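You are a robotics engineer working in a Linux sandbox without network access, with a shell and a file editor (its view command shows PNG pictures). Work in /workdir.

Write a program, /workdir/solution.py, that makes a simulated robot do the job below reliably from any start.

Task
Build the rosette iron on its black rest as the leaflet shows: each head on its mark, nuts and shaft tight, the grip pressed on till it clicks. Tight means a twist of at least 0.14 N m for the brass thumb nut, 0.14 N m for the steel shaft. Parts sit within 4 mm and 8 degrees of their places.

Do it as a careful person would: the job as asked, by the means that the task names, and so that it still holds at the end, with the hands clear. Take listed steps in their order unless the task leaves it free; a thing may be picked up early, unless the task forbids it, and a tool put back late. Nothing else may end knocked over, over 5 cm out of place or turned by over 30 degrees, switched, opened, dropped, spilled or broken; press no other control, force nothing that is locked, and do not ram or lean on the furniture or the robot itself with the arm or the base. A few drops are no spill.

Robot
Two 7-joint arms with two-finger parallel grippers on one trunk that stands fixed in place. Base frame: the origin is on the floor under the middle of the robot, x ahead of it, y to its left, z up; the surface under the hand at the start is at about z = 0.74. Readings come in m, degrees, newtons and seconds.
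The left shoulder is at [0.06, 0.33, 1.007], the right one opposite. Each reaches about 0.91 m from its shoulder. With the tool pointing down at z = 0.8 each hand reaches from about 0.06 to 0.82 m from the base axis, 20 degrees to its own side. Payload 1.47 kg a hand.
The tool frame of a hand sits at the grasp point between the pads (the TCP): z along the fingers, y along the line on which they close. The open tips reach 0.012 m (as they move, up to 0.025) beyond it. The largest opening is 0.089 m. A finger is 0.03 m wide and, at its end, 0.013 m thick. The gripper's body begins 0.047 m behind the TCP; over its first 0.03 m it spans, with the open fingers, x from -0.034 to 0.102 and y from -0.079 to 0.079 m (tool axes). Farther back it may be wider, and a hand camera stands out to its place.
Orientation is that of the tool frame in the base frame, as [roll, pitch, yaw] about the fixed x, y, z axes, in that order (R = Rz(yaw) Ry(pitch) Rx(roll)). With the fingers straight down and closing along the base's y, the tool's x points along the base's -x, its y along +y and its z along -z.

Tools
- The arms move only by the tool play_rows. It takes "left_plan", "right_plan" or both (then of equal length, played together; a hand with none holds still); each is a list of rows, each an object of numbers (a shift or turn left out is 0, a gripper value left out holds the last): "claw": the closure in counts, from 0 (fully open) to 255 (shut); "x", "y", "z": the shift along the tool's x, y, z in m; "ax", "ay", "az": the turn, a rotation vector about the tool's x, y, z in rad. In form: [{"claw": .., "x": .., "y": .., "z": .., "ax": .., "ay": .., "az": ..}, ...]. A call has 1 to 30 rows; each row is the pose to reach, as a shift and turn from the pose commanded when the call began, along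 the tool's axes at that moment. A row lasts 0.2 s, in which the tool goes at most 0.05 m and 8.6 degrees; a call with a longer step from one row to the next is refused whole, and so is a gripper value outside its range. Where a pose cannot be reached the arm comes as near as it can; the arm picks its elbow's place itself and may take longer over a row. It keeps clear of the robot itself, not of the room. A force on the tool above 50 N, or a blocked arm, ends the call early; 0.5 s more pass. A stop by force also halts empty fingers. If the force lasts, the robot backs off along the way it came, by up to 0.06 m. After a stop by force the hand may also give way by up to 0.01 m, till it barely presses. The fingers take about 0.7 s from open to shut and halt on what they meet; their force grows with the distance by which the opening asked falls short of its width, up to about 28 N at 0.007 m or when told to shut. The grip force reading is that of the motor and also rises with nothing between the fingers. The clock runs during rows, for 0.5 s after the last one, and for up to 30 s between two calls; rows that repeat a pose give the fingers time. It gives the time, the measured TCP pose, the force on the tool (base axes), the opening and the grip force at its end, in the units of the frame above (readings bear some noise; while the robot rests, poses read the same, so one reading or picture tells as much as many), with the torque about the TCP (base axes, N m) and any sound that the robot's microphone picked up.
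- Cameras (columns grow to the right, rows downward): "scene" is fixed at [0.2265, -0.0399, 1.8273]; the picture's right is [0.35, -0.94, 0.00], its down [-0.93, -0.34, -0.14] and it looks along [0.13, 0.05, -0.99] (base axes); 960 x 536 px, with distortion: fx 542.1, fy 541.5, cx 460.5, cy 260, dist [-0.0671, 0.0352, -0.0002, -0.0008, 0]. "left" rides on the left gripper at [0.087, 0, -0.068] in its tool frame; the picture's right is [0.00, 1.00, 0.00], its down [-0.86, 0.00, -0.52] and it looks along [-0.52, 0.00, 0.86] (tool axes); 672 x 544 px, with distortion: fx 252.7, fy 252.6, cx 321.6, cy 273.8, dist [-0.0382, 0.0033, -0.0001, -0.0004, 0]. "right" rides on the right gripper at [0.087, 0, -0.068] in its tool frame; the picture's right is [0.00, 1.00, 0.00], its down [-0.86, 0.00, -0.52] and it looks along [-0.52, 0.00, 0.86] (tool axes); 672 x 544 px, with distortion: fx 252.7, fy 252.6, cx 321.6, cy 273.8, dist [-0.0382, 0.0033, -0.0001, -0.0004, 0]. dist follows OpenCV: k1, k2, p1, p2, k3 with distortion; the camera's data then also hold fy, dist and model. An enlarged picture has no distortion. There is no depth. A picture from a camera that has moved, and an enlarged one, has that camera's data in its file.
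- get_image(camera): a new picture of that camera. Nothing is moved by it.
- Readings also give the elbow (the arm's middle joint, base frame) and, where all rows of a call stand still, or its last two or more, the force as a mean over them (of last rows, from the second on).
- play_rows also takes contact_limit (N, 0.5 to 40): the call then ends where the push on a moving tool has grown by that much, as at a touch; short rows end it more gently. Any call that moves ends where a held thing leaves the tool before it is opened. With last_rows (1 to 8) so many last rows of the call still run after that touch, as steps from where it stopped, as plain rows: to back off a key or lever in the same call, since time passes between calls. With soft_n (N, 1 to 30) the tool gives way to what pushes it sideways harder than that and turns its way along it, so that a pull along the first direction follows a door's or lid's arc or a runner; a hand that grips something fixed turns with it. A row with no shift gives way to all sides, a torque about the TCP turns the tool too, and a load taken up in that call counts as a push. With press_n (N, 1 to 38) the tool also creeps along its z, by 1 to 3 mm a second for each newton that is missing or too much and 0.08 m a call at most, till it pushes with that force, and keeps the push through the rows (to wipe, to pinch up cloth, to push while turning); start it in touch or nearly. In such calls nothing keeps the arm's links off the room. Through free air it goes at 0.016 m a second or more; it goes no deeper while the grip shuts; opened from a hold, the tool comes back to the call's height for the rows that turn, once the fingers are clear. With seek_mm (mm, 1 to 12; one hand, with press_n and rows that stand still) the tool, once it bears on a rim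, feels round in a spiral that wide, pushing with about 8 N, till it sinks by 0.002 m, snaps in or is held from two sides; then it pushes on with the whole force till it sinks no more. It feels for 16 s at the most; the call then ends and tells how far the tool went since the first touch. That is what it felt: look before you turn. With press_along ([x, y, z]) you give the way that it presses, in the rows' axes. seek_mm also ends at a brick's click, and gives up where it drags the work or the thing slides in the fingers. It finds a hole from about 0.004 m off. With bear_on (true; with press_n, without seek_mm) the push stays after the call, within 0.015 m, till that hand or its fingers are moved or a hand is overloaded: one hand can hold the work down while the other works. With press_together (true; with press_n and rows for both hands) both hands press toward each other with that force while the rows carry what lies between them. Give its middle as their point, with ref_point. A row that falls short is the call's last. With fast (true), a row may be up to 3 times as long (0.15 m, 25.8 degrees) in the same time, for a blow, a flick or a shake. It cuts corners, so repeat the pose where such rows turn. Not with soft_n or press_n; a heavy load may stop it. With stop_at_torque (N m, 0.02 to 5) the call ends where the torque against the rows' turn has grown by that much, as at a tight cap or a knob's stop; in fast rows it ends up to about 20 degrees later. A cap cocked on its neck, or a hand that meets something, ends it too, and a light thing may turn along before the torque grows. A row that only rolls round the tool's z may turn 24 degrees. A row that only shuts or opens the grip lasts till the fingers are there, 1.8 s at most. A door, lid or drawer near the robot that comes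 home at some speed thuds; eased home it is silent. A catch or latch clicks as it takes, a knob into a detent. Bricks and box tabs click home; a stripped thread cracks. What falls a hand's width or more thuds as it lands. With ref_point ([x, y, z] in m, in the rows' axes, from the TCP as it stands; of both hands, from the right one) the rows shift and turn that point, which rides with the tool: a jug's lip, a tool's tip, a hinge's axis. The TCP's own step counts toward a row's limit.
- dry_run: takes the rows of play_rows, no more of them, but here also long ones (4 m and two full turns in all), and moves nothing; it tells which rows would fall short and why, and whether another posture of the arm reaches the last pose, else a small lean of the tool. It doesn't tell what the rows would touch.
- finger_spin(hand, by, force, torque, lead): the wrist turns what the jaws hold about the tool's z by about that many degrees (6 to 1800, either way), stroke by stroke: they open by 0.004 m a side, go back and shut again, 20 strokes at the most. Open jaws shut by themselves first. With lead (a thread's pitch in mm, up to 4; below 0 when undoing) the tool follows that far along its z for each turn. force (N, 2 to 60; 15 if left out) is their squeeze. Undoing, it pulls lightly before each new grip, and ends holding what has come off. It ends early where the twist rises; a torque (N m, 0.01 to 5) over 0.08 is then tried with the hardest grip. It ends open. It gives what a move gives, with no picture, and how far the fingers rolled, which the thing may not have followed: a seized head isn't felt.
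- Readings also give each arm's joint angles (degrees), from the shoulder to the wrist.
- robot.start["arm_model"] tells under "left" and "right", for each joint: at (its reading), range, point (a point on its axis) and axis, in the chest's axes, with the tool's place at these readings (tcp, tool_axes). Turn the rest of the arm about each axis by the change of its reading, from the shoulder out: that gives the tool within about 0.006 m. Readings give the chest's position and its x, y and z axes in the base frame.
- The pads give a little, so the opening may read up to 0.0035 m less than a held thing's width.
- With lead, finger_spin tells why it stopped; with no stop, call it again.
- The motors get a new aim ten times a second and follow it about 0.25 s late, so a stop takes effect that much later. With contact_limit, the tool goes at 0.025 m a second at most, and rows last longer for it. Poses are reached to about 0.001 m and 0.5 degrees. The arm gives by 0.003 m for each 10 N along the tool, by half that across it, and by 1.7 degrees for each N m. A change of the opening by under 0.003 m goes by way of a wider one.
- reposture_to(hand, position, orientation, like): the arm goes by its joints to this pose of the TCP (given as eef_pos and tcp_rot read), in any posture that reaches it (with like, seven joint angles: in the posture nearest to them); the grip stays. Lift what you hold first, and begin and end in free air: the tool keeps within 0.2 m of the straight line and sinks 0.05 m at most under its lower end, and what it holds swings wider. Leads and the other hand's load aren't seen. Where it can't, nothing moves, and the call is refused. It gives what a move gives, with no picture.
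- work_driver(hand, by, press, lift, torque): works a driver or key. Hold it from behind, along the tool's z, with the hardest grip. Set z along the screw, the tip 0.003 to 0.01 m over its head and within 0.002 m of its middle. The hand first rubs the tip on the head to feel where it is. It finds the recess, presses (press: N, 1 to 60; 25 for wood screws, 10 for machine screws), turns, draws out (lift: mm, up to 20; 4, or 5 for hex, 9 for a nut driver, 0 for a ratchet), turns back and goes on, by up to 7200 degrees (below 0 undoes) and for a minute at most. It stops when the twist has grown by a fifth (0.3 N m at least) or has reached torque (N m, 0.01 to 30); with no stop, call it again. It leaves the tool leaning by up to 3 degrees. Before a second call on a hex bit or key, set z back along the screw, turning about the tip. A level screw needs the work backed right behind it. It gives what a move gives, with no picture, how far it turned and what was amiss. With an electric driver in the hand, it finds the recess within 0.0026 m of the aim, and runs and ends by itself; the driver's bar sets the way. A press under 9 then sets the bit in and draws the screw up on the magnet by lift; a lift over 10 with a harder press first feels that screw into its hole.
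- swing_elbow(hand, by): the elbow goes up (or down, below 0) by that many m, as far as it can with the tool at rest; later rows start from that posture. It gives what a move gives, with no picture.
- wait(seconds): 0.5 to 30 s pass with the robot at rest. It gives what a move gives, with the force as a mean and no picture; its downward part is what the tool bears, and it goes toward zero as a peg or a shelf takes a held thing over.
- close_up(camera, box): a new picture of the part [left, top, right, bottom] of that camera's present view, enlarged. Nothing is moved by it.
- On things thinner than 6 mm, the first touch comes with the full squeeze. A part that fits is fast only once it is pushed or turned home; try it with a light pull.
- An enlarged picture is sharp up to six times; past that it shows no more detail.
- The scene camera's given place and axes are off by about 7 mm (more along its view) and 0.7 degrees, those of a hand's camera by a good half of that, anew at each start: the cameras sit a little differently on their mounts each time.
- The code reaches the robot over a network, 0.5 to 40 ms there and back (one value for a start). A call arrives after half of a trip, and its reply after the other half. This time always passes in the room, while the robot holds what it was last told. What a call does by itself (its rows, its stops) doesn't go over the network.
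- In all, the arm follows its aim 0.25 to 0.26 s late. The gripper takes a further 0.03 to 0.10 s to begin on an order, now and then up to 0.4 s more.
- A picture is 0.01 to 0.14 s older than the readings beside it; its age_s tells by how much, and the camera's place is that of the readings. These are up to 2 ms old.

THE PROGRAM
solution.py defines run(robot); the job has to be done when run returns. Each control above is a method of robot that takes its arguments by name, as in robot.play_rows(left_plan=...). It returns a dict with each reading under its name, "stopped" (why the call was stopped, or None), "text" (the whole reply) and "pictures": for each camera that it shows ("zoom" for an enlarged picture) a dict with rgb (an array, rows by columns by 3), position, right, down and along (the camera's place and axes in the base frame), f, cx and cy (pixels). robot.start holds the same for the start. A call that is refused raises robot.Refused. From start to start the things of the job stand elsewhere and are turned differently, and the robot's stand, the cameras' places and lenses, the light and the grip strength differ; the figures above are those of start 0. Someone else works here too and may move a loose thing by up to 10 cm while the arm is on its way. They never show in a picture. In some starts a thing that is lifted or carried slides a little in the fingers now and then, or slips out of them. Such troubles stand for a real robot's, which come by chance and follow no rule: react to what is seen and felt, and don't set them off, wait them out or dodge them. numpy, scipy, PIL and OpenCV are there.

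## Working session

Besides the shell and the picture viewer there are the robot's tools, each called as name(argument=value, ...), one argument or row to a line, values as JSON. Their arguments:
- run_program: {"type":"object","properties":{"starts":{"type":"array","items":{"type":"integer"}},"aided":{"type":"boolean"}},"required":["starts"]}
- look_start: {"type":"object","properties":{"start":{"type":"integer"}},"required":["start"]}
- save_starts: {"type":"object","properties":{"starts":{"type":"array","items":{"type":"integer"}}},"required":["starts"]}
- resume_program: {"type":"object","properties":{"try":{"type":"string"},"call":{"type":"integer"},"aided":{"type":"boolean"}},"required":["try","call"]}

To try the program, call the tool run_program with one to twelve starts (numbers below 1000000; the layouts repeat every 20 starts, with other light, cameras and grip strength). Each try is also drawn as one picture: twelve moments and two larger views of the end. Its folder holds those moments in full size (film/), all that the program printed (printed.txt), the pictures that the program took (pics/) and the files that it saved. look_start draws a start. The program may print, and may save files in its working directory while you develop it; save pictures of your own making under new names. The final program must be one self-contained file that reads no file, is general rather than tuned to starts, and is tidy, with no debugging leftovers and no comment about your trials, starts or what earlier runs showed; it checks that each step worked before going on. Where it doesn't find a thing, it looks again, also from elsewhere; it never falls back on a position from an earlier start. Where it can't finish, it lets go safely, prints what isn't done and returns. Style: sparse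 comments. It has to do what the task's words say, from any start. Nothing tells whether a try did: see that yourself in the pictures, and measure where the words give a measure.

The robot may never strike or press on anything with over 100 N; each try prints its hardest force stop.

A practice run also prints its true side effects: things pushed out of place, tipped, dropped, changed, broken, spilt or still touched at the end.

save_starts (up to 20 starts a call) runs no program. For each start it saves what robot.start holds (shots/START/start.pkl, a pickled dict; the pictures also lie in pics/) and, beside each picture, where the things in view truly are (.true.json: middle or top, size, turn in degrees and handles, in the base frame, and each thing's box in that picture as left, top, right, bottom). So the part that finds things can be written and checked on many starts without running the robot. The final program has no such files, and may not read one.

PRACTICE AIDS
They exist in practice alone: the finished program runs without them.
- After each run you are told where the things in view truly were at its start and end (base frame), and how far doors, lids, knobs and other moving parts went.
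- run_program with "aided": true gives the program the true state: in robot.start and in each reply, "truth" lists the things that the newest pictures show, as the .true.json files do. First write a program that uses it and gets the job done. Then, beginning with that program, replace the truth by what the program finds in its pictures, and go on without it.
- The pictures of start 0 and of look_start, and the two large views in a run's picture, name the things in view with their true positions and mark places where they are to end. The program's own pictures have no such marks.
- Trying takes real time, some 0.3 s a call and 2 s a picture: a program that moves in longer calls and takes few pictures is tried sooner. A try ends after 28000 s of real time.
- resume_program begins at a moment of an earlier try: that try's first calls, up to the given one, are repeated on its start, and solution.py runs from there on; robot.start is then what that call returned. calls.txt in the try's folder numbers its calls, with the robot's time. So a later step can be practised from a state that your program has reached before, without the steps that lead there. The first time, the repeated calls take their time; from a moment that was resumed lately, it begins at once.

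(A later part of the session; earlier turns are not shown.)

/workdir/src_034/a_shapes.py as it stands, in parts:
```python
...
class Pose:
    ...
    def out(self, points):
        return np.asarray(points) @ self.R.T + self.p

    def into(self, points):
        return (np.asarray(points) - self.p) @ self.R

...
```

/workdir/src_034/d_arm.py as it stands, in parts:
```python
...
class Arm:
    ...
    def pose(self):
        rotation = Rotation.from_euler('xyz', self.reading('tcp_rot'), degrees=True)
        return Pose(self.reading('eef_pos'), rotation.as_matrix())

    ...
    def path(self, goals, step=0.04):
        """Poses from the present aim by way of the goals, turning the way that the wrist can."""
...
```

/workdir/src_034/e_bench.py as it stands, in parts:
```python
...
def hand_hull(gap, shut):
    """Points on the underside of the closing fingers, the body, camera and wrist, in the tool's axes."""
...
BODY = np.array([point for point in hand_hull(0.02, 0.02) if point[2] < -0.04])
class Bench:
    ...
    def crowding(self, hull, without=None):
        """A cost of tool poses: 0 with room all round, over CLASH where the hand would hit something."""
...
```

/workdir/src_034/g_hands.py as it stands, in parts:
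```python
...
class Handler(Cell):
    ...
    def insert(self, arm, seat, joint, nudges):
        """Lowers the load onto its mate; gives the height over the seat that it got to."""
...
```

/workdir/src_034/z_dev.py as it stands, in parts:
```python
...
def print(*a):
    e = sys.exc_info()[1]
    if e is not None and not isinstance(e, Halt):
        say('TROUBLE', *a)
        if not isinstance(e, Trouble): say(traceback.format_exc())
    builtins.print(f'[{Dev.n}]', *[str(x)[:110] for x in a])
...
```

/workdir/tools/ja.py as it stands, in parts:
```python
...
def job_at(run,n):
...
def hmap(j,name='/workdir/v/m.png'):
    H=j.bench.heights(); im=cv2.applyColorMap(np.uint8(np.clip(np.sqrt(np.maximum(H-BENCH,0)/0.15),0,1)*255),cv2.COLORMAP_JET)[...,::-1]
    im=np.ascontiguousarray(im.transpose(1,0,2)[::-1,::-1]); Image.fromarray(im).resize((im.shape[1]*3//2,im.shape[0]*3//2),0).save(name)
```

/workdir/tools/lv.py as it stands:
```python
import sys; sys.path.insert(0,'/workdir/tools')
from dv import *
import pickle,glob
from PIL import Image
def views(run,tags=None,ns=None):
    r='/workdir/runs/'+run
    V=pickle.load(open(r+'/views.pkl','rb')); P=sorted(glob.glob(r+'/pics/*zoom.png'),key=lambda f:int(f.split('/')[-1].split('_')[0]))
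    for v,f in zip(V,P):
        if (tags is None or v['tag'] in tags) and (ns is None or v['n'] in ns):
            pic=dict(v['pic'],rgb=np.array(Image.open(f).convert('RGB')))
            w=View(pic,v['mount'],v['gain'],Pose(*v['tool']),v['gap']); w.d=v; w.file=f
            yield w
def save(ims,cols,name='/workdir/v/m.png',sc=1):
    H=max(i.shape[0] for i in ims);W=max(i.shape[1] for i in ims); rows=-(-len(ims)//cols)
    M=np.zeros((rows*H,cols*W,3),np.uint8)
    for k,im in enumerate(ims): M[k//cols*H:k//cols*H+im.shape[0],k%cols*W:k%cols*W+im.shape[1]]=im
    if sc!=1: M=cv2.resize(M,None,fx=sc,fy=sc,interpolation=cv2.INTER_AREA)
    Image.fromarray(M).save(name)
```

```bash
cd /workdir && cat src/d_arm.py src/e_bench.py
```

```text
# ---------------------------------------------------------------- the arms

GIVE = 0.3 * MM  # along the tool, for each newton

# a point on a screw in the base frame and in the tool's, the screw's axis in the tool's, the opening between strokes,
# and the wrist's range
Stance = namedtuple('Stance', 'centre pivot axis opening low high')


def split_turn(R):
    """A tool's orientation as its yaw and its lean away from straight down (a level rotation vector)."""
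    axis = np.cross(-UP, R[:, 2])
    lean = unit(axis) * np.arctan2(np.linalg.norm(axis), -R[2, 2])
    return Pose([0, 0, 0], turn(-lean) @ R).yaw, lean


def join_turn(yaw, lean):
    return turn(lean) @ pointing_down(UP, yaw).R


def as_row(step):
    return dict(zip(('x', 'y', 'z', 'ax', 'ay', 'az'), step.tolist()))


def claw_for(gap):
    return int(np.clip(round((1 - gap / 0.0888) * 255), 0, 255))


def from_singular(angles):
    """How many degrees the shoulder is from the posture at which the elbow may swing either way."""
    return np.hypot(angles[1], 90 - abs(angles[2]))


class Arm:
    def __init__(self, robot, hand):
        self.robot, self.hand, self.side = robot, hand, 1 if hand == 'left' else -1
        self.reply = robot.start
        self.model = robot.start['arm_model'][hand]
        self.chest = Pose(robot.start['chest position'], np.array(robot.start['chest axes']).T)
        self.shoulder = self.chest.out(self.model['point'][0])
        self.lens = robot.start['pictures'][hand]
        self.camera = self.pose.inverse() * camera_pose(self.lens)
        self.mount, self.gain = np.zeros(6), wood_balance(self.lens['rgb'])
        self.aim, self.samples = self.pose, 1
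        self.wall, self.jaws = np.inf, np.zeros(3)
        self.load = self.rest = self.home = None
        self.source, self.clicked, self.balked = None, False, False
        self.bound_for, self.dead_ends = self.aim, []

    def reading(self, name):
        return self.reply[f'{self.hand}_{name}']

    @property
    def pose(self):
        rotation = Rotation.from_euler('xyz', self.reading('tcp_rot'), degrees=True)
        return Pose(self.reading('eef_pos'), rotation.as_matrix())

    @property
    def parked(self):
        return np.linalg.norm(self.aim.p - self.home.p) < 0.01

    @property
    def gap(self):
        return self.reading('finger_gap')

    def bearing(self, p):
        return np.arctan2(p[1] - self.shoulder[1], p[0] - self.shoulder[0]) / DEG

    def twist(self, pose):
        """How far the wrist is wound from its middle at this pose."""
        return wrap(split_turn(pose.R)[0] - self.bearing(pose.p))

    def forward(self, angles):
        """The tool's pose, and each joint's axis and place."""
        pose, axes, points = self.chest, [], []
        turns = turn(unit(np.array(self.model['axis'])) * (np.subtract(angles, self.model['at']) * DEG)[:, None])
        for axis, point, R in zip(self.model['axis'], self.model['point'], turns):
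            axes.append(pose.R @ axis)
            points.append(pose.out(point))
            pose = pose * Pose(point - R @ point, R)
        return pose * Pose(self.model['tcp'], np.array(self.model['tool_axes']).T), np.array(axes), np.array(points)

    def solve(self, angles, goal, free=1):
        """The nearest joint angles that reach goal, or None."""
        for _ in range(25):
            pose, axes, points = self.forward(angles)
            error = np.r_[goal.p - pose.p, turn_of(goal.R @ pose.R.T)]
            if np.linalg.norm(error) < 2 * MM:
                return angles
            slopes = np.c_[np.cross(axes, pose.p - points), axes].T * free
            step = slopes.T @ np.linalg.solve(slopes @ slopes.T + 1e-4 * np.eye(6), error) / DEG
            angles = angles + step / max(1, np.abs(step).max() / 20)
        return None

    def strain(self, angles, margin):
        """Above 0 where a joint is near its end, the elbow or wrist nearly straight, or the elbow near the wall."""
        if angles is None:
            return np.inf
        low, high = np.array(self.model['range'], float).T
        low[3:6], high[4] = (22, -115, 6), 115
        _, axes, points = self.forward(angles)
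        elbow = points[3, 1] + 0.1 * abs(axes[3, 1]) + 0.045
        return max((low - angles).max(), (angles - high).max(), (elbow - self.wall) / (3 * MM)) + margin

    def posture(self, goal, margin=5):
        """Easy joint angles that reach goal, or None."""
        for swing in (0, 25, -25, 50, -50):
            angles = np.array([-self.side * self.bearing(goal.p), 15, swing, 100, 0, 65, self.side * self.twist(goal)])
            angles = self.solve(angles, goal, [1, 1, 0, 1, 1, 1, 1])
            if self.strain(angles, margin) < 0:
                return angles
        return None

    def follows(self, poses):
        """Whether the arm gets along these poses from its present posture."""
        angles = np.array(self.reading('joint angles'))
        allowed, nearest = max(self.strain(angles, 2) + 0.5, 0), min(from_singular(angles) - 1, 24)
        for pose in poses:
            angles = self.solve(angles, pose)
            if self.strain(angles, 2) > allowed or from_singular(angles) < nearest:
                return False
        return self.strain(angles, 3) < 0 and abs(angles[2]) < (62 if self.load else 42)

    def spare_reach(self, tool):
        """How much farther the arm could stretch at this pose."""
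        along = tool.R[:, 2]
        outward = unit(np.cross(np.cross(tool.p - self.shoulder, UP), along))
        return 0.642 - np.linalg.norm(tool.p - 0.247 * along - 0.076 * outward - self.shoulder)

    def call(self, name, **arguments):
        try:
            self.reply = getattr(self.robot, name)(**arguments)
        except self.robot.Refused as refusal:
            raise self.balk(f'was refused a move: {refusal}') from refusal
        stopped = self.reply['stopped']
        self.clicked |= 'snap' in self.reply['text']
        if self.load and (self.gap < 3 * MM or 'left the tool' in (stopped or '')):
            self.take_aim_from_readings()
            raise Trouble(f'the {self.load.kind} slipped')
        return stopped

    def play(self, rows, **options):
        return self.call('play_rows', **{f'{self.hand}_plan': rows}, **options)

    def take_aim_from_readings(self):
        self.aim, self.samples = self.pose, 1

    def balk(self, why):
        self.take_aim_from_readings()
        self.balked = True
        self.dead_ends.append(self.bound_for)
        return Trouble(f'the {self.hand} arm {why}')

    def dislike(self, tool):
        """How often the arm has balked on its way to about this pose."""
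        return sum(np.hypot(*(tool.p - end.p)[:2]) < 0.08 and angle_between(tool, end) < 25 for end in self.dead_ends)

    def refine_aim(self):
        self.samples = min(self.samples + 1, 6)
        off = self.aim.inverse() * self.pose
        self.aim = self.aim * Pose(off.p / self.samples, turn(turn_of(off.R) / self.samples))

    def row(self, pose):
        step = self.aim.inverse() * pose
        return as_row(np.r_[step.p, turn_of(step.R)])

    def path(self, goals, step=0.04):
        """Poses from the present aim by way of the goals, turning the way that the wrist can."""
        poses = []
        for a, b in zip([self.aim, *goals], goals):
            (_, lean_a), (_, lean_b) = split_turn(a.R), split_turn(b.R)
            yaw_a, yaw_b = (self.bearing(pose.p) + self.twist(pose) for pose in (a, b))

            def at(s):
                R = join_turn(yaw_a + s * (yaw_b - yaw_a), lean_a + s * (lean_b - lean_a))
                return Pose(a.p + s * (b.p - a.p), R)

            swing = 100 * max(angle_between(at(s + 0.01), at(s)) for s in np.linspace(0, 1, 5))
            count = int(np.ceil(max(np.linalg.norm(b.p - a.p) / step, swing / 8.2, 1e-6)))
            poses += [at(s) for s in np.arange(1, count + 1) / count]
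        return poses

    @property
    def lag(self):
        return np.linalg.norm(self.pose.p - self.aim.p)

    def move(self, *goals, step=0.04, gap=None, settle=2):
        """Through free air, by way of the goals."""
        poses = self.path(goals, step) + [goals[-1]] * settle
        for part in np.array_split(poses, -(-len(poses) // 21)):
            rows = [self.row(pose) for pose in part]
            if gap is not None:
                rows[0]['claw'] = claw_for(gap)
            stopped = self.play(rows)
            self.aim = part[-1]
            if stopped or self.lag > 0.025:
                raise self.balk(f'did not get through: {stopped or "it fell short"}')
        if self.lag > (2 if settle else 6) * MM:
            self.play([self.row(self.aim)] * 3)
        if settle and self.lag > 2.5 * MM:
            self.take_aim_from_readings()
            self.move(goals[-1], goals[-1], goals[-1], step=step, settle=0)
        if self.lag > 6 * MM:
            raise self.balk('fell short')
        if settle:
            self.refine_aim()

    def reposture(self, goal):
        angles = self.posture(goal)
        if angles is None:
            angles = self.posture(goal, 0)
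        if angles is None:
            raise self.balk(f'cannot reach {goal.p.round(2)}')
        stopped = self.call('reposture_to', hand=self.hand, position=goal.p.tolist(), like=angles.tolist(),
                            orientation=Rotation.from_matrix(goal.R).as_euler('xyz', degrees=True).tolist())
        self.aim, self.samples = goal, 6
        if stopped:
            raise self.balk(f'was stopped: {stopped}')

    def touch(self, goal, limit, step):
        """Straight toward goal till something is felt; tells whether it was."""
        start, poses = self.aim, self.path([goal], step)
        for part in np.array_split(poses, -(-len(poses) // 30)):
            stopped = self.play([self.row(pose) for pose in part], contact_limit=limit)
            self.aim = part[-1]
            if stopped:
                way = unit(goal.p - start.p)
                self.aim = Pose(start.p + way * ((self.pose.p - start.p) @ way), self.aim.R)
                if self.lag > 2 * MM:
                    self.take_aim_from_readings()
                return True
        return False

    def roll(self, stance, gap, degrees, step, push=0.0, sink=0.0, **options):
        """Centres, sets the fingers, bears down by push and turns clockwise, sinking on the way."""
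        count = int(np.ceil(abs(degrees) / step))
        shift = self.aim.into(stance.centre) - stance.pivot
        steps = [np.r_[shift, 0, 0, 0]] * 2
        steps += [np.r_[shift + stance.axis * (push + sink * share), stance.axis * degrees * DEG * share]
                  for share in np.arange(push == 0, count + 1) / count]
        rows = [as_row(step) for step in steps]
        rows[1]['claw'] = claw_for(gap)
        stopped = self.play(rows, ref_point=stance.pivot.tolist(), **options)
        self.aim = self.aim * Pose(stance.pivot + steps[-1][:3], turn(steps[-1][3:])) * Pose(-stance.pivot)
        if stopped:
            self.take_aim_from_readings()
        return stopped

    def drive(self, stance, degrees, step, push=0.0, pitch=0.0, limit=None):
        """One stroke on a screwed part, from open to open; tells whether the twist reached limit."""
        twist = self.twist(self.aim)
        start = np.clip(twist, stance.low + max(degrees, 0), stance.high + min(degrees, 0))
        back_step = 24 if stance.axis[2] == 1 else 8
        if abs(start - twist) > 1 and self.roll(stance, stance.opening, twist - start, back_step):
            raise Trouble('the open hand was stopped at the screw')
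        self.refine_aim()
        options = {'stop_at_torque': limit} if limit else {}
        stopped = self.roll(stance, 0, degrees, step, GIVE * push, pitch * degrees / 360, **options)
        relief = stance.axis * (0 if stopped else -GIVE * push)
        self.play([as_row(relief), as_row(relief) | {'claw': claw_for(stance.opening)}])
        self.aim = self.aim * Pose(relief)
        if stopped and 'torque' not in stopped:
            raise Trouble(f'the turning hand was stopped: {stopped}')
        return bool(stopped)

    def grip(self, gap=0.0):
        self.play([{'claw': claw_for(gap)}])

    def look(self, points):
        """An enlarged picture that takes in these points."""
        local = (self.pose * self.camera).into(points)
        ray = local[:, :2] / np.maximum(local[:, 2:], 0.02)
        square = np.minimum((ray ** 2).sum(1, keepdims=True), 3)
        ray = ray * (1 + self.lens['dist'][0] * square + self.lens['dist'][1] * square ** 2)
        size = np.array(self.lens['rgb'].shape[1::-1])
        pixels = np.clip(ray * self.lens['f'] + [self.lens['cx'], self.lens['cy']], 0, size)
        half = size / 2 * np.clip(((np.ptp(pixels, axis=0) + 16) / size).max(), 1 / 6, 1)
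        middle = np.clip((pixels.min(0) + pixels.max(0)) / 2, half, size - half)
        box = np.round(np.r_[middle - half, middle + half]).astype(int).tolist()
        picture = self.robot.close_up(camera=self.hand, box=box)['pictures']['zoom']
        return View(picture, self.mount, self.gain, camera_pose(picture) * self.camera.inverse(), self.gap)


# ---------------------------------------------------------------- what stands on the bench

class Thing:
    def __init__(self, kind, pose, score=1.0):
        self.kind, self.pose, self.score, self.shape = kind, pose, score, SHAPES[kind]
        self.failures, self.hemmed_in = [], False

    @property
    def middle(self):
        return self.pose.out([0, 0, self.shape.height / 2])

    @property
    def lowest(self):
        return self.pose.out(self.shape.cloud)[:, 2].min()

    @property
    def opening(self):
        part = PARTS[self.kind]
        return (part.width + 7 if self.hemmed_in else part.opening) * MM

    @property
    def slide(self):
        """How far it can slide down in the fingers and still be held."""
        return self.shape.height - PARTS[self.kind].pinch * MM

    def bounds(self, margin):
        cloud = self.pose.out(self.shape.cloud[::7])
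        return np.vstack([cloud + margin * way for way in np.vstack([np.eye(3)[:2], -np.eye(3)[:2]])])

    def covers(self, place, margin):
        return distances(self.pose.out(self.shape.cloud[::3]), [place]).min() < margin


def hand_hull(gap, shut):
    """Points on the underside of the closing fingers, the body, camera and wrist, in the tool's axes."""
    tip, inner, outer = finger_tip(shut) / MM, shut / 2 / MM, gap / 2 / MM
    boxes = [(-15, 15, inner, outer + 9, tip), (-15, 15, inner, outer + 16, tip - 14),
             (-20, 20, inner, outer + 28, tip - 36), (-20, 20, inner, min(outer + 42, 82), tip - 48),
             (-38, 40, 0, 82, -45), (40, 114, 0, 30, -50)]
    points = [np.c_[circle(r)[::2], np.full(37, z)] for r, z in ((70, -130), (110, -200), (110, -260))]
    for x0, x1, y0, y1, z in boxes:
        x, y = np.meshgrid(*(np.linspace(a, b, int((b - a) / 4) + 2) for a, b in ((x0, x1), (y0, y1))))
        points += [np.c_[x.ravel(), side * y.ravel(), np.full(x.size, z)] for side in (-1, 1)]
    return np.vstack(points) * MM


CLASH = 330
BODY = np.array([point for point in hand_hull(0.02, 0.02) if point[2] < -0.04])


class Bench:
    def __init__(self, rest):
        self.rest = rest
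        self.low, self.high = rest.p[:2] + [-0.24, -0.55], rest.p[:2] + [0.42, 0.55]
        self.grid = Grid(self.low - 0.15, self.high + 0.15, 2 * MM)
        self.ground = {name: np.zeros(self.grid.shape, np.uint8) for name in ('wood', 'green', 'blue', 'paper')}
        self.fixed = np.full(self.grid.shape, BENCH, np.float32)
        self.loose, self.built = [], {}
        self.shunned, self.doubted, self.overturned, self.bad_grasps = [], [], [], []
        self.leniency = Counter()

    def doubt(self, thing):
        self.loose = [other for other in self.loose if other is not thing]
        self.doubted.append(thing)

    def lacks(self, kind):
        return sum(thing.kind == kind for thing in self.loose + list(self.built.values())) < PARTS[kind].count

    def note_ground(self, search):
        cells = search.grid.cell(self.grid.points(0)).astype(np.float32)
        for name, mask in self.ground.items():
            seen = search.paper if name == 'paper' else (search.tone(name, 0) > 0.5) & search.open
            mask |= cv2.remap(seen.astype(np.uint8), cells[..., 0], cells[..., 1], cv2.INTER_NEAREST)
        green, blue = tidy(self.ground['green'], 5, 9), tidy(self.ground['blue'], 3, 25)
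        raised = 5.5 * green + 33.0 * self.peg(green) + 9.0 * blue + 66.0 * cv2.erode(blue, disc(13))
        self.fixed = (BENCH + np.maximum(raised * MM, self.leaflet())).astype(np.float32)

    def peg(self, green):
        """Where the peg stands, near the far left corner of the drying board."""
        for _, area, outline in blobs(green, self.grid):
            if area > 48000:
                corners = cv2.boxPoints(cv2.minAreaRect(np.float32(outline)))
                k = corners.sum(1).argmax()
                place = corners[k] + 0.04 * unit(corners[[k - 1, k - 3]] - corners[k]).sum(0)
                return np.linalg.norm(self.grid.points(0)[..., :2] - place, axis=2) < 4.5 * MM
        return 0

    def leaflet(self):
        """Heights of the leaflet, which leans back from a straight foot behind the rest."""
        places = self.grid.points(0)[..., :2]
        paper = (self.ground['paper'] > 0) & (places[..., 0] > self.rest.p[0] + 0.1)
        paper &= np.abs(places[..., 1] - self.rest.p[1]) < 0.42
        rows = np.nonzero(paper.any(1))[0]
        if len(rows) < 40:
            return 0
        front = self.grid.place(np.c_[paper[rows].argmax(1), rows])
        best = (0, None, None)
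        for angle in np.arange(-30, 30.1, 0.5):
            depth = front @ polar(1, angle * DEG)
            near = np.abs(depth[::5, None] - depth) < 3 * MM
            inliers = near[near.sum(1).argmax()]
            best = max(best, (inliers.sum(), angle, front[inliers]), key=lambda b: b[0])
        back, along = polar(1, best[1] * DEG), polar(1, (best[1] + 90) * DEG)
        depth, span = places @ back - np.median(best[2] @ back) + 6 * MM, best[2] @ along
        within = (places @ along > span.min() - 8 * MM) & (places @ along < span.max() + 8 * MM)
        return np.clip(2.1 * depth, 0, 0.27) * within

    def on_rest(self, place, margin=0.0):
        return np.abs((place[..., :2] - self.rest.p[:2]) @ self.rest.R[:2, :2]).max(-1) < 0.08 + margin

    def level(self, place):
        """About where the surface is."""
        return BENCH + (12 if self.on_rest(place) else 4) * MM

    def lay(self, kind, pose):
        thing = Thing(kind, pose)
        return pose.raised(self.level(thing.middle) - thing.lowest)

    def heights(self, without=None):
        heights = self.fixed.copy()
        corners = self.rest.out(np.array([[1, 1, 0], [1, -1, 0], [-1, -1, 0], [-1, 1, 0]]) * 0.08)
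        cv2.fillConvexPoly(heights, np.int32(np.round(self.grid.cell(corners))), BENCH + 13 * MM)
        for thing in self.loose + list(self.built.values()):
            if thing is not without:
                cloud = thing.pose.out(thing.shape.cloud)
                cells = np.clip(np.round(self.grid.cell(cloud)).astype(int), 0, np.array(self.grid.shape[::-1]) - 1)
                np.maximum.at(heights, (cells[:, 1], cells[:, 0]), cloud[:, 2])
        return heights

    def crowding(self, hull, without=None):
        """A cost of tool poses: 0 with room all round, over CLASH where the hand would hit something."""
        heights = self.heights(without)
        heights[self.grid.points(0)[..., 1] > self.high[1] - 0.02] = 2
        close = without is not None and without.hemmed_in
        grown = np.dstack([cv2.dilate(heights, disc(cells)) for cells in ((1, 3, 5, 9) if close else (3, 5, 9, 15))])
        hull = hull - np.outer(hull[:, 2] > 0.015, [0, 0, MM * close])
        margin = np.where(hull[:, 2] > 0.015, MM, 4 * MM)

        def cost(tool):
            points = tool.out(hull)
            hits = np.count_nonzero(self.grid.read(grown, points) > (points[:, 2] - margin)[:, None], axis=0)
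            return ((hits > 0) + 0.002 * np.minimum(hits, 200)) @ [CLASH, 30, 10, 4]
        return cost

    def headroom(self, poses, load):
        """The TCP height for going along these poses."""
        heights = np.maximum(self.heights(), BENCH + 0.092)
        wide, narrow = (cv2.dilate(heights, np.ones((cells, cells))) for cells in (71, 25))
        needed = []
        for tool in poses:
            body = tool.out(BODY)
            drop = 0.015 + max(0.025, tool.p[2] - Thing(load.kind, tool * load.pose).lowest) if load else 0.025
            needed.append(self.grid.read(wide, tool.p) + drop)
            needed.append((self.grid.read(narrow, body) - body[:, 2]).max() + tool.p[2])
        return max(needed) + 0.015

    def skim(self, poses, load):
        """These poses at the least heights that carry a load clear even if it slides; it never has far to fall."""
        width = PARTS[load.kind].width * MM
        hull = np.vstack([hand_hull(width, width), load.pose.out(load.shape.cloud[::3])])
        heights = cv2.dilate(np.maximum(self.heights() + load.slide - 5 * MM, BENCH + 0.02), disc(27))
        clouds = [tool.out(hull) - tool.p[2] * UP for tool in poses]
        needed = np.array([(self.grid.read(heights, cloud) - cloud[:, 2]).max() + 0.012 for cloud in clouds])
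        needed[[0, -1]] = np.maximum(needed[[0, -1]], [poses[0].p[2], poses[-1].p[2]])
        places = [tool.p for tool in poses]
        return [tool.raised(z - tool.p[2]) for tool, z in zip(poses, (needed - distances(places, places)).max(1))]

    def room(self, taken):
        return cv2.distanceTransform(1 - taken.astype(np.uint8), cv2.DIST_L2, 3) * self.grid.step

    def elbow_room(self, thing):
        """How far each place is from whatever would stop this thing, and from the bench's edge."""
        ground = tidy(self.ground['wood'] | self.ground['green'] | self.on_rest(self.grid.points(0)), 3, 41)
        return self.room((self.heights(thing) > max(thing.lowest, self.level(thing.middle)) + 4 * MM) | (ground == 0))

    def free_spots(self, near, radius, allowed):
        """The nearest level, empty places for a thing of this radius."""
        places = self.grid.points(BENCH)
        room, open_air = (self.room(self.heights() > BENCH + height) for height in (7 * MM, 35 * MM))
        cost = np.linalg.norm(places[..., :2] - near[:2], axis=2)
        cost += 3 * np.maximum(radius + 0.05 - room, 0) + 1.5 * np.maximum(0.17 - open_air, 0)
        wood, green = tidy(self.ground['wood'], 3, 5), tidy(self.ground['green'], 5, 3)
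        size = disc(2 * (radius + 0.015) / self.grid.step)
        level = cv2.erode(wood & (1 - green), size) | cv2.erode(green, size)
        inside = ((places[..., :2] > self.low + [0.18, 0.08]) & (places[..., :2] < self.high - 0.08)).all(2)
        cost = np.where((level > 0) & (room > radius + 0.015) & inside, cost + 0.15 * green, np.inf)
        places[..., 2] += 8 * MM * green
        spots = np.zeros((0, 3))
        for k in np.argsort(cost, axis=None)[:np.isfinite(cost).sum():5]:
            place = places.reshape(-1, 3)[k]
            if distances(np.vstack([spots, *self.shunned[-4:]]), [place]).min(initial=1) > 0.06 and allowed(place):
                spots = np.vstack([spots, place])
                if len(spots) == 16:
                    break
        return spots
```

```bash
cd /workdir && cat src/z_dev.py; cat tools/ja.py; sed -n 1,120p src/h_job.py; grep -n "def hand_hull" -B12 -A45 src/a_shapes.py
```

```text
# ================= development only
import pickle, time, traceback, sys, builtins
np.set_printoptions(precision=2, suppress=True, linewidth=200)
class Halt(BaseException): pass
class Dev:
    cap = 2400; out = None; views = []; t = 0; truth = []; n = 0
def say(*a):
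    if Dev.out is None: Dev.out = open('trace.txt', 'w')
    builtins.print(f'[{Dev.n} {Dev.t:.0f}]', *a, file=Dev.out, flush=True)
def ps(p): return f'{np.round(p.p * 1000, 1)} yaw {p.yaw:.1f} tilt {p.tilt:.1f}'
class Spy:
    def __init__(s, robot): s.r = robot; s.start = robot.start; s.Refused = robot.Refused
    def __getattr__(s, name):
        def f(**kw):
            try: r = getattr(s.r, name)(**kw)
            except s.Refused as e: say('REFUSED', name, str(e)[:300]); raise
            Dev.n += 1; Dev.t = r.get('t', Dev.t)
            if Dev.t > Dev.cap: raise Halt
            if 'truth' in r and r['truth']: Dev.truth = r['truth']
            h = kw.get('hand') or ('left' if 'left_plan' in kw else 'right' if 'right_plan' in kw else None)
            extra = ' | '.join(x for x in r['text'].split('\n') if not x.startswith(('t:', 'left_', 'right_', 'chest', 'left joints', 'right joints', 'stops so', 'truth')))
            if h and name != 'dry_run':
                o = {k: v for k, v in kw.items() if not k.endswith('_plan') and k not in ('hand', 'like', 'position', 'orientation', 'ref_point')}
                say('    ', h[0], name, len(kw.get(h + '_plan', [])), o or '', np.round(np.array(r[h + '_eef_pos']) * 1000, 1), r[h + '_tcp_rot'], 'F', r[h + '_wrist_force'], 'Mz', r[h + '_moment'][2], 'gap', r[h + '_finger_gap'], 'q', np.round(r[h + '_joint angles']).astype(int).tolist(), extra[:330].replace('the force on the tool changed by as much as was asked', 'TOUCH').replace('; the commanded pose now lies on the row\'s line, as far along as the tool', ''))
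            return r
        return f
def hook(cls, name, after=None, before=None):
    old = getattr(cls, name) if isinstance(cls, type) else cls[name]
    def new(*a, **k):
        if before: before(*a, **k)
        r = old(*a, **k)
        if after: after(r, *a, **k)
        return r
    if isinstance(cls, type): setattr(cls, name, new)
    else: cls[name] = new
def truth_of(kind, pose):
    c = pose.out([0, 0, SHAPES[kind].height / 2]); T = [t for t in Dev.truth if kind in t['name']]
    if not T: return ''
    t = min(T, key=lambda t: np.linalg.norm(c - t['centre']))
    return f"ERR {np.round((c - t['centre']) * 1000, 1)} tyaw {wrap(t['yaw'] + 90 - pose.yaw, SHAPES[kind].period or 1e-9):.1f} ttilt {t['tilt']}"
def note_view(v, arm, points):
    v.n = Dev.n
    fr = sys._getframe(2)
    Dev.views.append(dict(n=Dev.n, hand=arm.hand, tag=fr.f_code.co_name, pic={k: x for k, x in v.picture.items() if k != 'rgb'}, tool=(v.tool.p, v.tool.R), gap=v.gap, mount=arm.mount, gain=arm.gain,
        load=arm.load and (arm.load.kind, arm.load.pose.p, arm.load.pose.R), truth=Dev.truth, built={k: (t.kind, t.pose.p, t.pose.R) for k, t in (JOB[0].bench.built if JOB[0].bench else {}).items()},
        loose=[(t.kind, t.pose.p, t.pose.R, t.score) for t in (JOB[0].bench.loose if JOB[0].bench else [])], rest=arm.rest and (arm.rest.p, arm.rest.R)))
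    say('  look', arm.hand, fr.f_code.co_name, 'f', v.f)
    pickle.dump(Dev.views, open('views.pkl', 'wb'))
JOB = []
hook(Arm, 'look', note_view)
hook(Job, '__init__', lambda r, s, robot: JOB.append(s))
hook(globals(), 'calibrate', lambda r, v: say('CAL', r[0][:3] * 1e3, r[0][3:] / DEG, ps(r[1]), 'rms', round(r[2] * 1e3, 3)))
hook(Cell, 'take_stock', lambda r, s, v, lost=None: say('  stock', lost, len(r), ', '.join(f'{t.kind} {t.pose.p[0]:.3f} {t.pose.p[1]:.3f} t{t.pose.tilt:.0f} {t.score:.2f}' for t in s.bench.loose if lost in (None, t.kind))) or lost and say('  LOST', lost, 'truth', [(t['centre'], t['tilt']) for t in Dev.truth if lost in t['name'] and abs(t['centre'][2] - 0.805) > 0.0005], 'known', [(np.round(t.middle, 3).tolist(), round(t.pose.tilt), round(t.score, 2)) for t in s.bench.loose if t.kind == lost]))
hook(Handler, 'measure', lambda r, s, v, t: say('  measure', t.kind, ps(r[0]), f'score {r[1]:.2f}', truth_of(t.kind, r[0])))
hook(Handler, 'pick', lambda r, s, arm, *a: say('  picked', arm.hand, arm.load.kind, ps(arm.load.pose), 'lean', round(180 - arm.aim.tilt)))
hook(Handler, 'let_go', lambda r, s, arm: say('  released', r.kind, ps(r.pose), 'lean', round(180 - arm.aim.tilt)))
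hook(Handler, 'check_hold', lambda r, s, arm, v: say('  hold', arm.load.kind, ps(arm.load.pose), f'score {arm.load.score:.2f}', truth_of(arm.load.kind, v.tool * arm.load.pose)), lambda s, arm, v: say('  prior', ps(arm.load.pose)))
hook(Handler, 'insert', lambda r, s, arm, seat, *a: say('  inserted', arm.load.kind, round(r * 1e3, 1)), lambda s, arm, seat, *a: say('  insert at', ps(seat)))
hook(Job, 'locate', lambda r, s, v, name, *a: say('  locate', name, r, ps(s.bench.built[name].pose), f'score {match(v, s.bench.built[name].shape, s.bench.built[name].pose):.2f}', truth_of(s.bench.built[name].kind, s.bench.built[name].pose)))
hook(Job, 'sits', lambda r, s, t, seat: say('  sits', r, t.kind, ps(seat.inverse() * t.pose), truth_of(t.kind, t.pose)))
hook(Job, 'head_error', lambda r, s, arm, head: say('  HEAD', head, arm.hand[0], round(r, 1), [(t['yaw']) for t in Dev.truth if np.hypot(*(np.array(t['centre'][:2]) - s.bench.built[head].pose.p[:2])) < 0.012]))
for _m in ('place', 'tighten_nut', 'tighten_shaft', 'press_grip'):
    hook(Job, _m, lambda r, s, name: say('DONE', name, f'cpu {time.process_time():.0f}'), lambda s, name, _m=_m: say('STEP', _m, name))
import builtins
def print(*a):
    e = sys.exc_info()[1]
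    if e is not None and not isinstance(e, Halt):
        say('TROUBLE', *a)
        if not isinstance(e, Trouble): say(traceback.format_exc())
    builtins.print(f'[{Dev.n}]', *[str(x)[:110] for x in a])
_run = run
def run(robot):
    try:
        _run(Spy(robot))
    except Halt:
        print('halted')
    except BaseException:
        say(traceback.format_exc()); raise
    finally:
        print('t', Dev.t, 'calls', Dev.n, 'cpu', round(time.process_time()))
import sys,time; sys.path.insert(0,'/workdir/tools')
from lv import *
class R: pass
def job_at(run,n):
    s=int(run.split('start')[1]); r=R(); r.start=pickle.load(open(f'/workdir/shots/{s%20}/start.pkl','rb')); j=Job(r)
    V=pickle.load(open(f'/workdir/runs/{run}/views.pkl','rb')); V=[v for v in V if v['n']<=n]
    rest=Pose(*[v for v in V if v['rest']][-1]['rest']); j.bench=Bench(rest)
    for arm,away in zip(j.arms,(0.34,-0.48)):
        arm.home=pointing_down([0.42,rest.p[1]+away,1.04],0); arm.wall=j.bench.high[1]-5*MM; arm.aim=arm.home; arm.rest=rest
    for w in views(run,['look_over'],[v['n'] for v in V]): j.bench.note_ground(Search(w,j.bench))
    v=V[-1]; j.last=v
    j.bench.loose=[Thing(k,Pose(p,R_),s) for k,p,R_,s in v['loose']]
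    j.bench.built={k:Thing(a,Pose(p,R_)) for k,(a,p,R_) in v['built'].items()}
    for a in j.arms:
        if a.hand==v['hand']: a.aim=Pose(*v['tool'])
    return j
def hmap(j,name='/workdir/v/m.png'):
    H=j.bench.heights(); im=cv2.applyColorMap(np.uint8(np.clip(np.sqrt(np.maximum(H-BENCH,0)/0.15),0,1)*255),cv2.COLORMAP_JET)[...,::-1]
    im=np.ascontiguousarray(im.transpose(1,0,2)[::-1,::-1]); Image.fromarray(im).resize((im.shape[1]*3//2,im.shape[0]*3//2),0).save(name)


# ---------------------------------------------------------------- the leaflet's steps

SHOULDER, CROSS_TOP, HUB_TOP, GUARD_SEAT, GRIP_SEAT = 0.046, 0.004, 0.018, 0.048, 0.059
NUDGES = [np.zeros((1, 2)), np.vstack([[0, 0], polar(1.3 * MM, np.arange(0, 360, 90) * DEG)]),
          polar(2.2 * MM, np.arange(30, 360, 60) * DEG)]

# heights over the seat: where the part first meets its mate, and between which it has gone on
Joint = namedtuple('Joint', 'entry low high')
JOINTS = {kind: Joint(*np.array(heights) * MM) for kind, heights in {
    **dict.fromkeys(HEADS, (4, -3, 1.8)), 'cross': (20, -3, 2), 'nut': (16, 3.2, 9), 'shaft': (12, 2, 9),
    'guard': (47, -3, 2), 'grip': (43, -3, 20)}.items()}

NUT_PITCH, NUT_TURNS, SHAFT_PITCH, SHAFT_TURNS = 1.0 * MM, 6, 1.25 * MM, 4
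PUSH, LIFT, SNUG, TIGHT = 14, 6, 0.1, 0.2


def kind_of_part(name):
    return name.split()[-1]


class Job(Handler):
    def __init__(self, robot):
        super().__init__(robot)
        self.started, self.fast = set(), set()

    def mates(self, name):
        return {'cross': HEADS, 'nut': name.split()[:1], 'shaft': ['cross'], 'guard': ['shaft'],
                'grip': ['shaft']}.get(kind_of_part(name), [])

    def seat(self, name, arm):
        """Where a part ends up, from what is known of its mates."""
        kind, mates = kind_of_part(name), [self.bench.built[mate].pose for mate in self.mates(name)]
        if kind in HEADS:
            return arm.rest * SEATS[kind]
        if kind == 'cross':
            studs = np.array([complex(*pose.p[:2]) for pose in mates])
            yaw = np.angle(-((studs - studs.mean()) ** 4).sum()) / 4 / DEG
            return upright([studs.mean().real, studs.mean().imag, POCKETS + SHOULDER], yaw)
        height = {'nut': CROSS_TOP, 'shaft': HUB_TOP, 'guard': HUB_TOP + GUARD_SEAT, 'grip': HUB_TOP + GRIP_SEAT}[kind]
        return upright([*mates[0].out(0.1 * UP * (kind in ('guard', 'grip')))[:2], POCKETS + SHOULDER + height])

    def locate(self, view, name, spread=(1, 1, 0.2, 0.2, 0.2, 2)):
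        """Refreshes the pose of a part that is already built in; tells whether it was seen."""
        thing = self.bench.built[name]
        pose, score = fit([view], thing.shape, thing.pose, spread, blurs=(1.0, 0.6, 0.35, 0.22))
        if score > 0.6 * PARTS[thing.kind].least:
            thing.pose = pose
        return thing.pose is pose

    def nearest_arm(self, thing, seat):
        arm = min(self.arms, key=lambda arm: self.effort(arm, thing, seat))
        self.take_turn(arm)
        return arm

    def sits(self, thing, seat):
        off, joint = seat.inverse() * thing.pose, JOINTS[thing.kind]
        square = thing.kind not in HEADS or abs(wrap(off.yaw, thing.shape.period)) < 4
        level = off.tilt < (2.5 if thing.shape.period else 8)
        return square and level and np.hypot(*off.p[:2]) < 3 * MM and joint.low - MM < off.p[2] < joint.high + MM

    def place(self, name):
        """Puts a part onto its mates and sees that it sits there."""
        kind, bench = kind_of_part(name), self.bench
        seat = self.seat(name, self.arms[0])
        there = [thing for thing in bench.loose if thing.kind == kind and thing.covers(seat.p, 3 * MM)]
        if there:
            arm = self.nearest_arm(there[0], seat)
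            self.examine(arm, there[0], seat)
            if self.sits(there[0], self.seat(name, arm)):
                bench.loose.remove(there[0])
                bench.built[name] = there[0]
                return
        arm = self.fetch(kind, seat)
        seat = self.lower(arm, name)
        thing = self.let_go(arm)
        self.withdraw(arm, thing)
        view = arm.look(thing.bounds(8 * MM))
        heights = np.arange(thing.pose.p[2], seat.p[2], -2 * MM)[1:] if kind == 'grip' else []
        starts = [thing.pose] + [upright([*seat.p[:2], z]) for z in heights]
        thing.pose, score = best_fit([view], thing.shape, starts, (1.5, 1.5, 0.5, 2, 2, 4))
        if score < 0.6 * PARTS[kind].least or not self.sits(thing, seat):
            bench.loose.append(thing)
            raise Trouble(f'the {kind} does not sit in its place')
        thing.pose = upright([*thing.pose.p[:2], (seat if thing.shape.period else thing.pose).p[2]], thing.pose.yaw)
        bench.built[name] = thing

    def lower(self, arm, name):
        """Brings the load to its seat and gives the seat; the hand still holds it."""
        kind = arm.load.kind
        joint, mates = JOINTS[kind], self.mates(name)
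        for nudges in NUDGES:
            seat = self.placing(arm, self.seat(name, arm))
            things = [self.bench.built[mate] for mate in mates] or [Thing(kind, seat)]
            view = self.present(arm, seat, joint.entry + 0.034, np.vstack([thing.bounds(0) for thing in things]))
            for mate in mates:
                self.locate(view, mate)
            if askew(arm.load.pose) > 32 or abs(arm.gap - PARTS[kind].width * MM) > 5 * MM:
                raise Trouble(f'the {kind} has shifted in the fingers')
            seat = self.placing(arm, self.seat(name, arm))
            self.arms[0].clicked = self.arms[1].clicked = False
            height = self.insert(arm, seat, joint, nudges)
            if joint.low < height < joint.high:
                return seat
            arm.move(arm.aim.raised(max(joint.entry + 0.01 - height, 0.002)), step=0.02, settle=0)
            if kind == 'nut' and height < joint.low:
                arm.load.pose = arm.load.pose * Pose(UP * arm.load.shape.height, np.diag([1.0, -1, -1]))
                raise Trouble('the nut did not catch the thread; it may be upside down')
        raise Trouble(f'the {kind} did not go on')

    def straddle(self, name, height, width, lean=0, shift=0, orbit=0):
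        """Brings an open hand round a built part, the tips about this height over its seat."""
        thing = self.bench.built[name]
        arm = self.nearest_arm(thing, thing.pose)
        thing.failures.append(arm.hand)
        hand = pointing_down([0, 0, 0], 0, lean) * Pose(np.array([shift, 0, 4 * MM - finger_tip(width)]) - arm.jaws)
        opening, seat = width + 0.01, self.seat(name, arm).raised(height + 4 * MM)

        def make(yaw):
```

```bash
cd /workdir && cat > /tmp/a.py <<'E'
import sys; sys.path.insert(0,'tools')
from ja import *
j=job_at('035_start142',490)
print({k:(t.kind,t.pose.p.round(3)) for k,t in j.bench.built.items()})
print([(t.kind,t.pose.p.round(3),round(t.pose.tilt)) for t in j.bench.loose])
hmap(j)
hull=hand_hull(0.063,0.056)
for p,e in (([532.2,-35.2,829.],[-178.6,-27.8,-0.6]),([528.5,-46.4,836.2],[-179.9,-26.5,0.5]),([529.4,-36,820.],[-179.5,-28.6,-0.7])):
    tool=Pose(np.array(p)/1000,Rotation.from_euler('xyz',e,degrees=True).as_matrix())
    sh=j.bench.built['shaft']; top=sh.pose.out([0,0,sh.shape.height])
    print('shaft top in tool',(tool.into(top)*1000).round(1), top)
    g=[t for t in j.bench.loose if t.kind=='guard'][0]
    print(j.bench.crowding(hull,g)(tool), j.bench.crowding(BODY,g)(tool))
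E
timeout 200 python3 /tmp/a.py; ls runs/035_start142/film | head -20
```

```text
{'flower': ('flower', array([0.489, 0.031, 0.749])), 'wheel': ('wheel', array([ 0.49 , -0.049,  0.749])), 'star': ('star', array([0.408, 0.03 , 0.749])), 'heart': ('heart', array([ 0.409, -0.05 ,  0.749])), 'cross': ('cross', array([ 0.45 , -0.01 ,  0.795])), 'flower nut': ('nut', array([0.489, 0.031, 0.799])), 'star nut': ('nut', array([0.408, 0.03 , 0.799])), 'wheel nut': ('nut', array([ 0.49 , -0.049,  0.799])), 'heart nut': ('nut', array([ 0.409, -0.05 ,  0.799])), 'shaft': ('shaft', array([ 0.45 , -0.01 ,  0.813]))}
[('grip', array([0.594, 0.034, 0.745]), 1), ('guard', array([ 0.56 , -0.035,  0.748]), 6)]
shaft top in tool [ -32.9  -27.2 -113.8] [ 0.45  -0.01   0.915]
0.0 0.0
shaft top in tool [ -34.8  -37.4 -105.2] [ 0.45  -0.01   0.915]
0.0 0.0
shaft top in tool [ -24.5  -26.2 -121.2] [ 0.45  -0.01   0.915]
0.0 0.0
00_0s.png
01_48s.png
02_83s.png
03_138s.png
04_223s.png
05_310s.png
06_480s.png
07_627s.png
08_780s.png
09_967s.png
10_1138s.png
11_1383s.png
```

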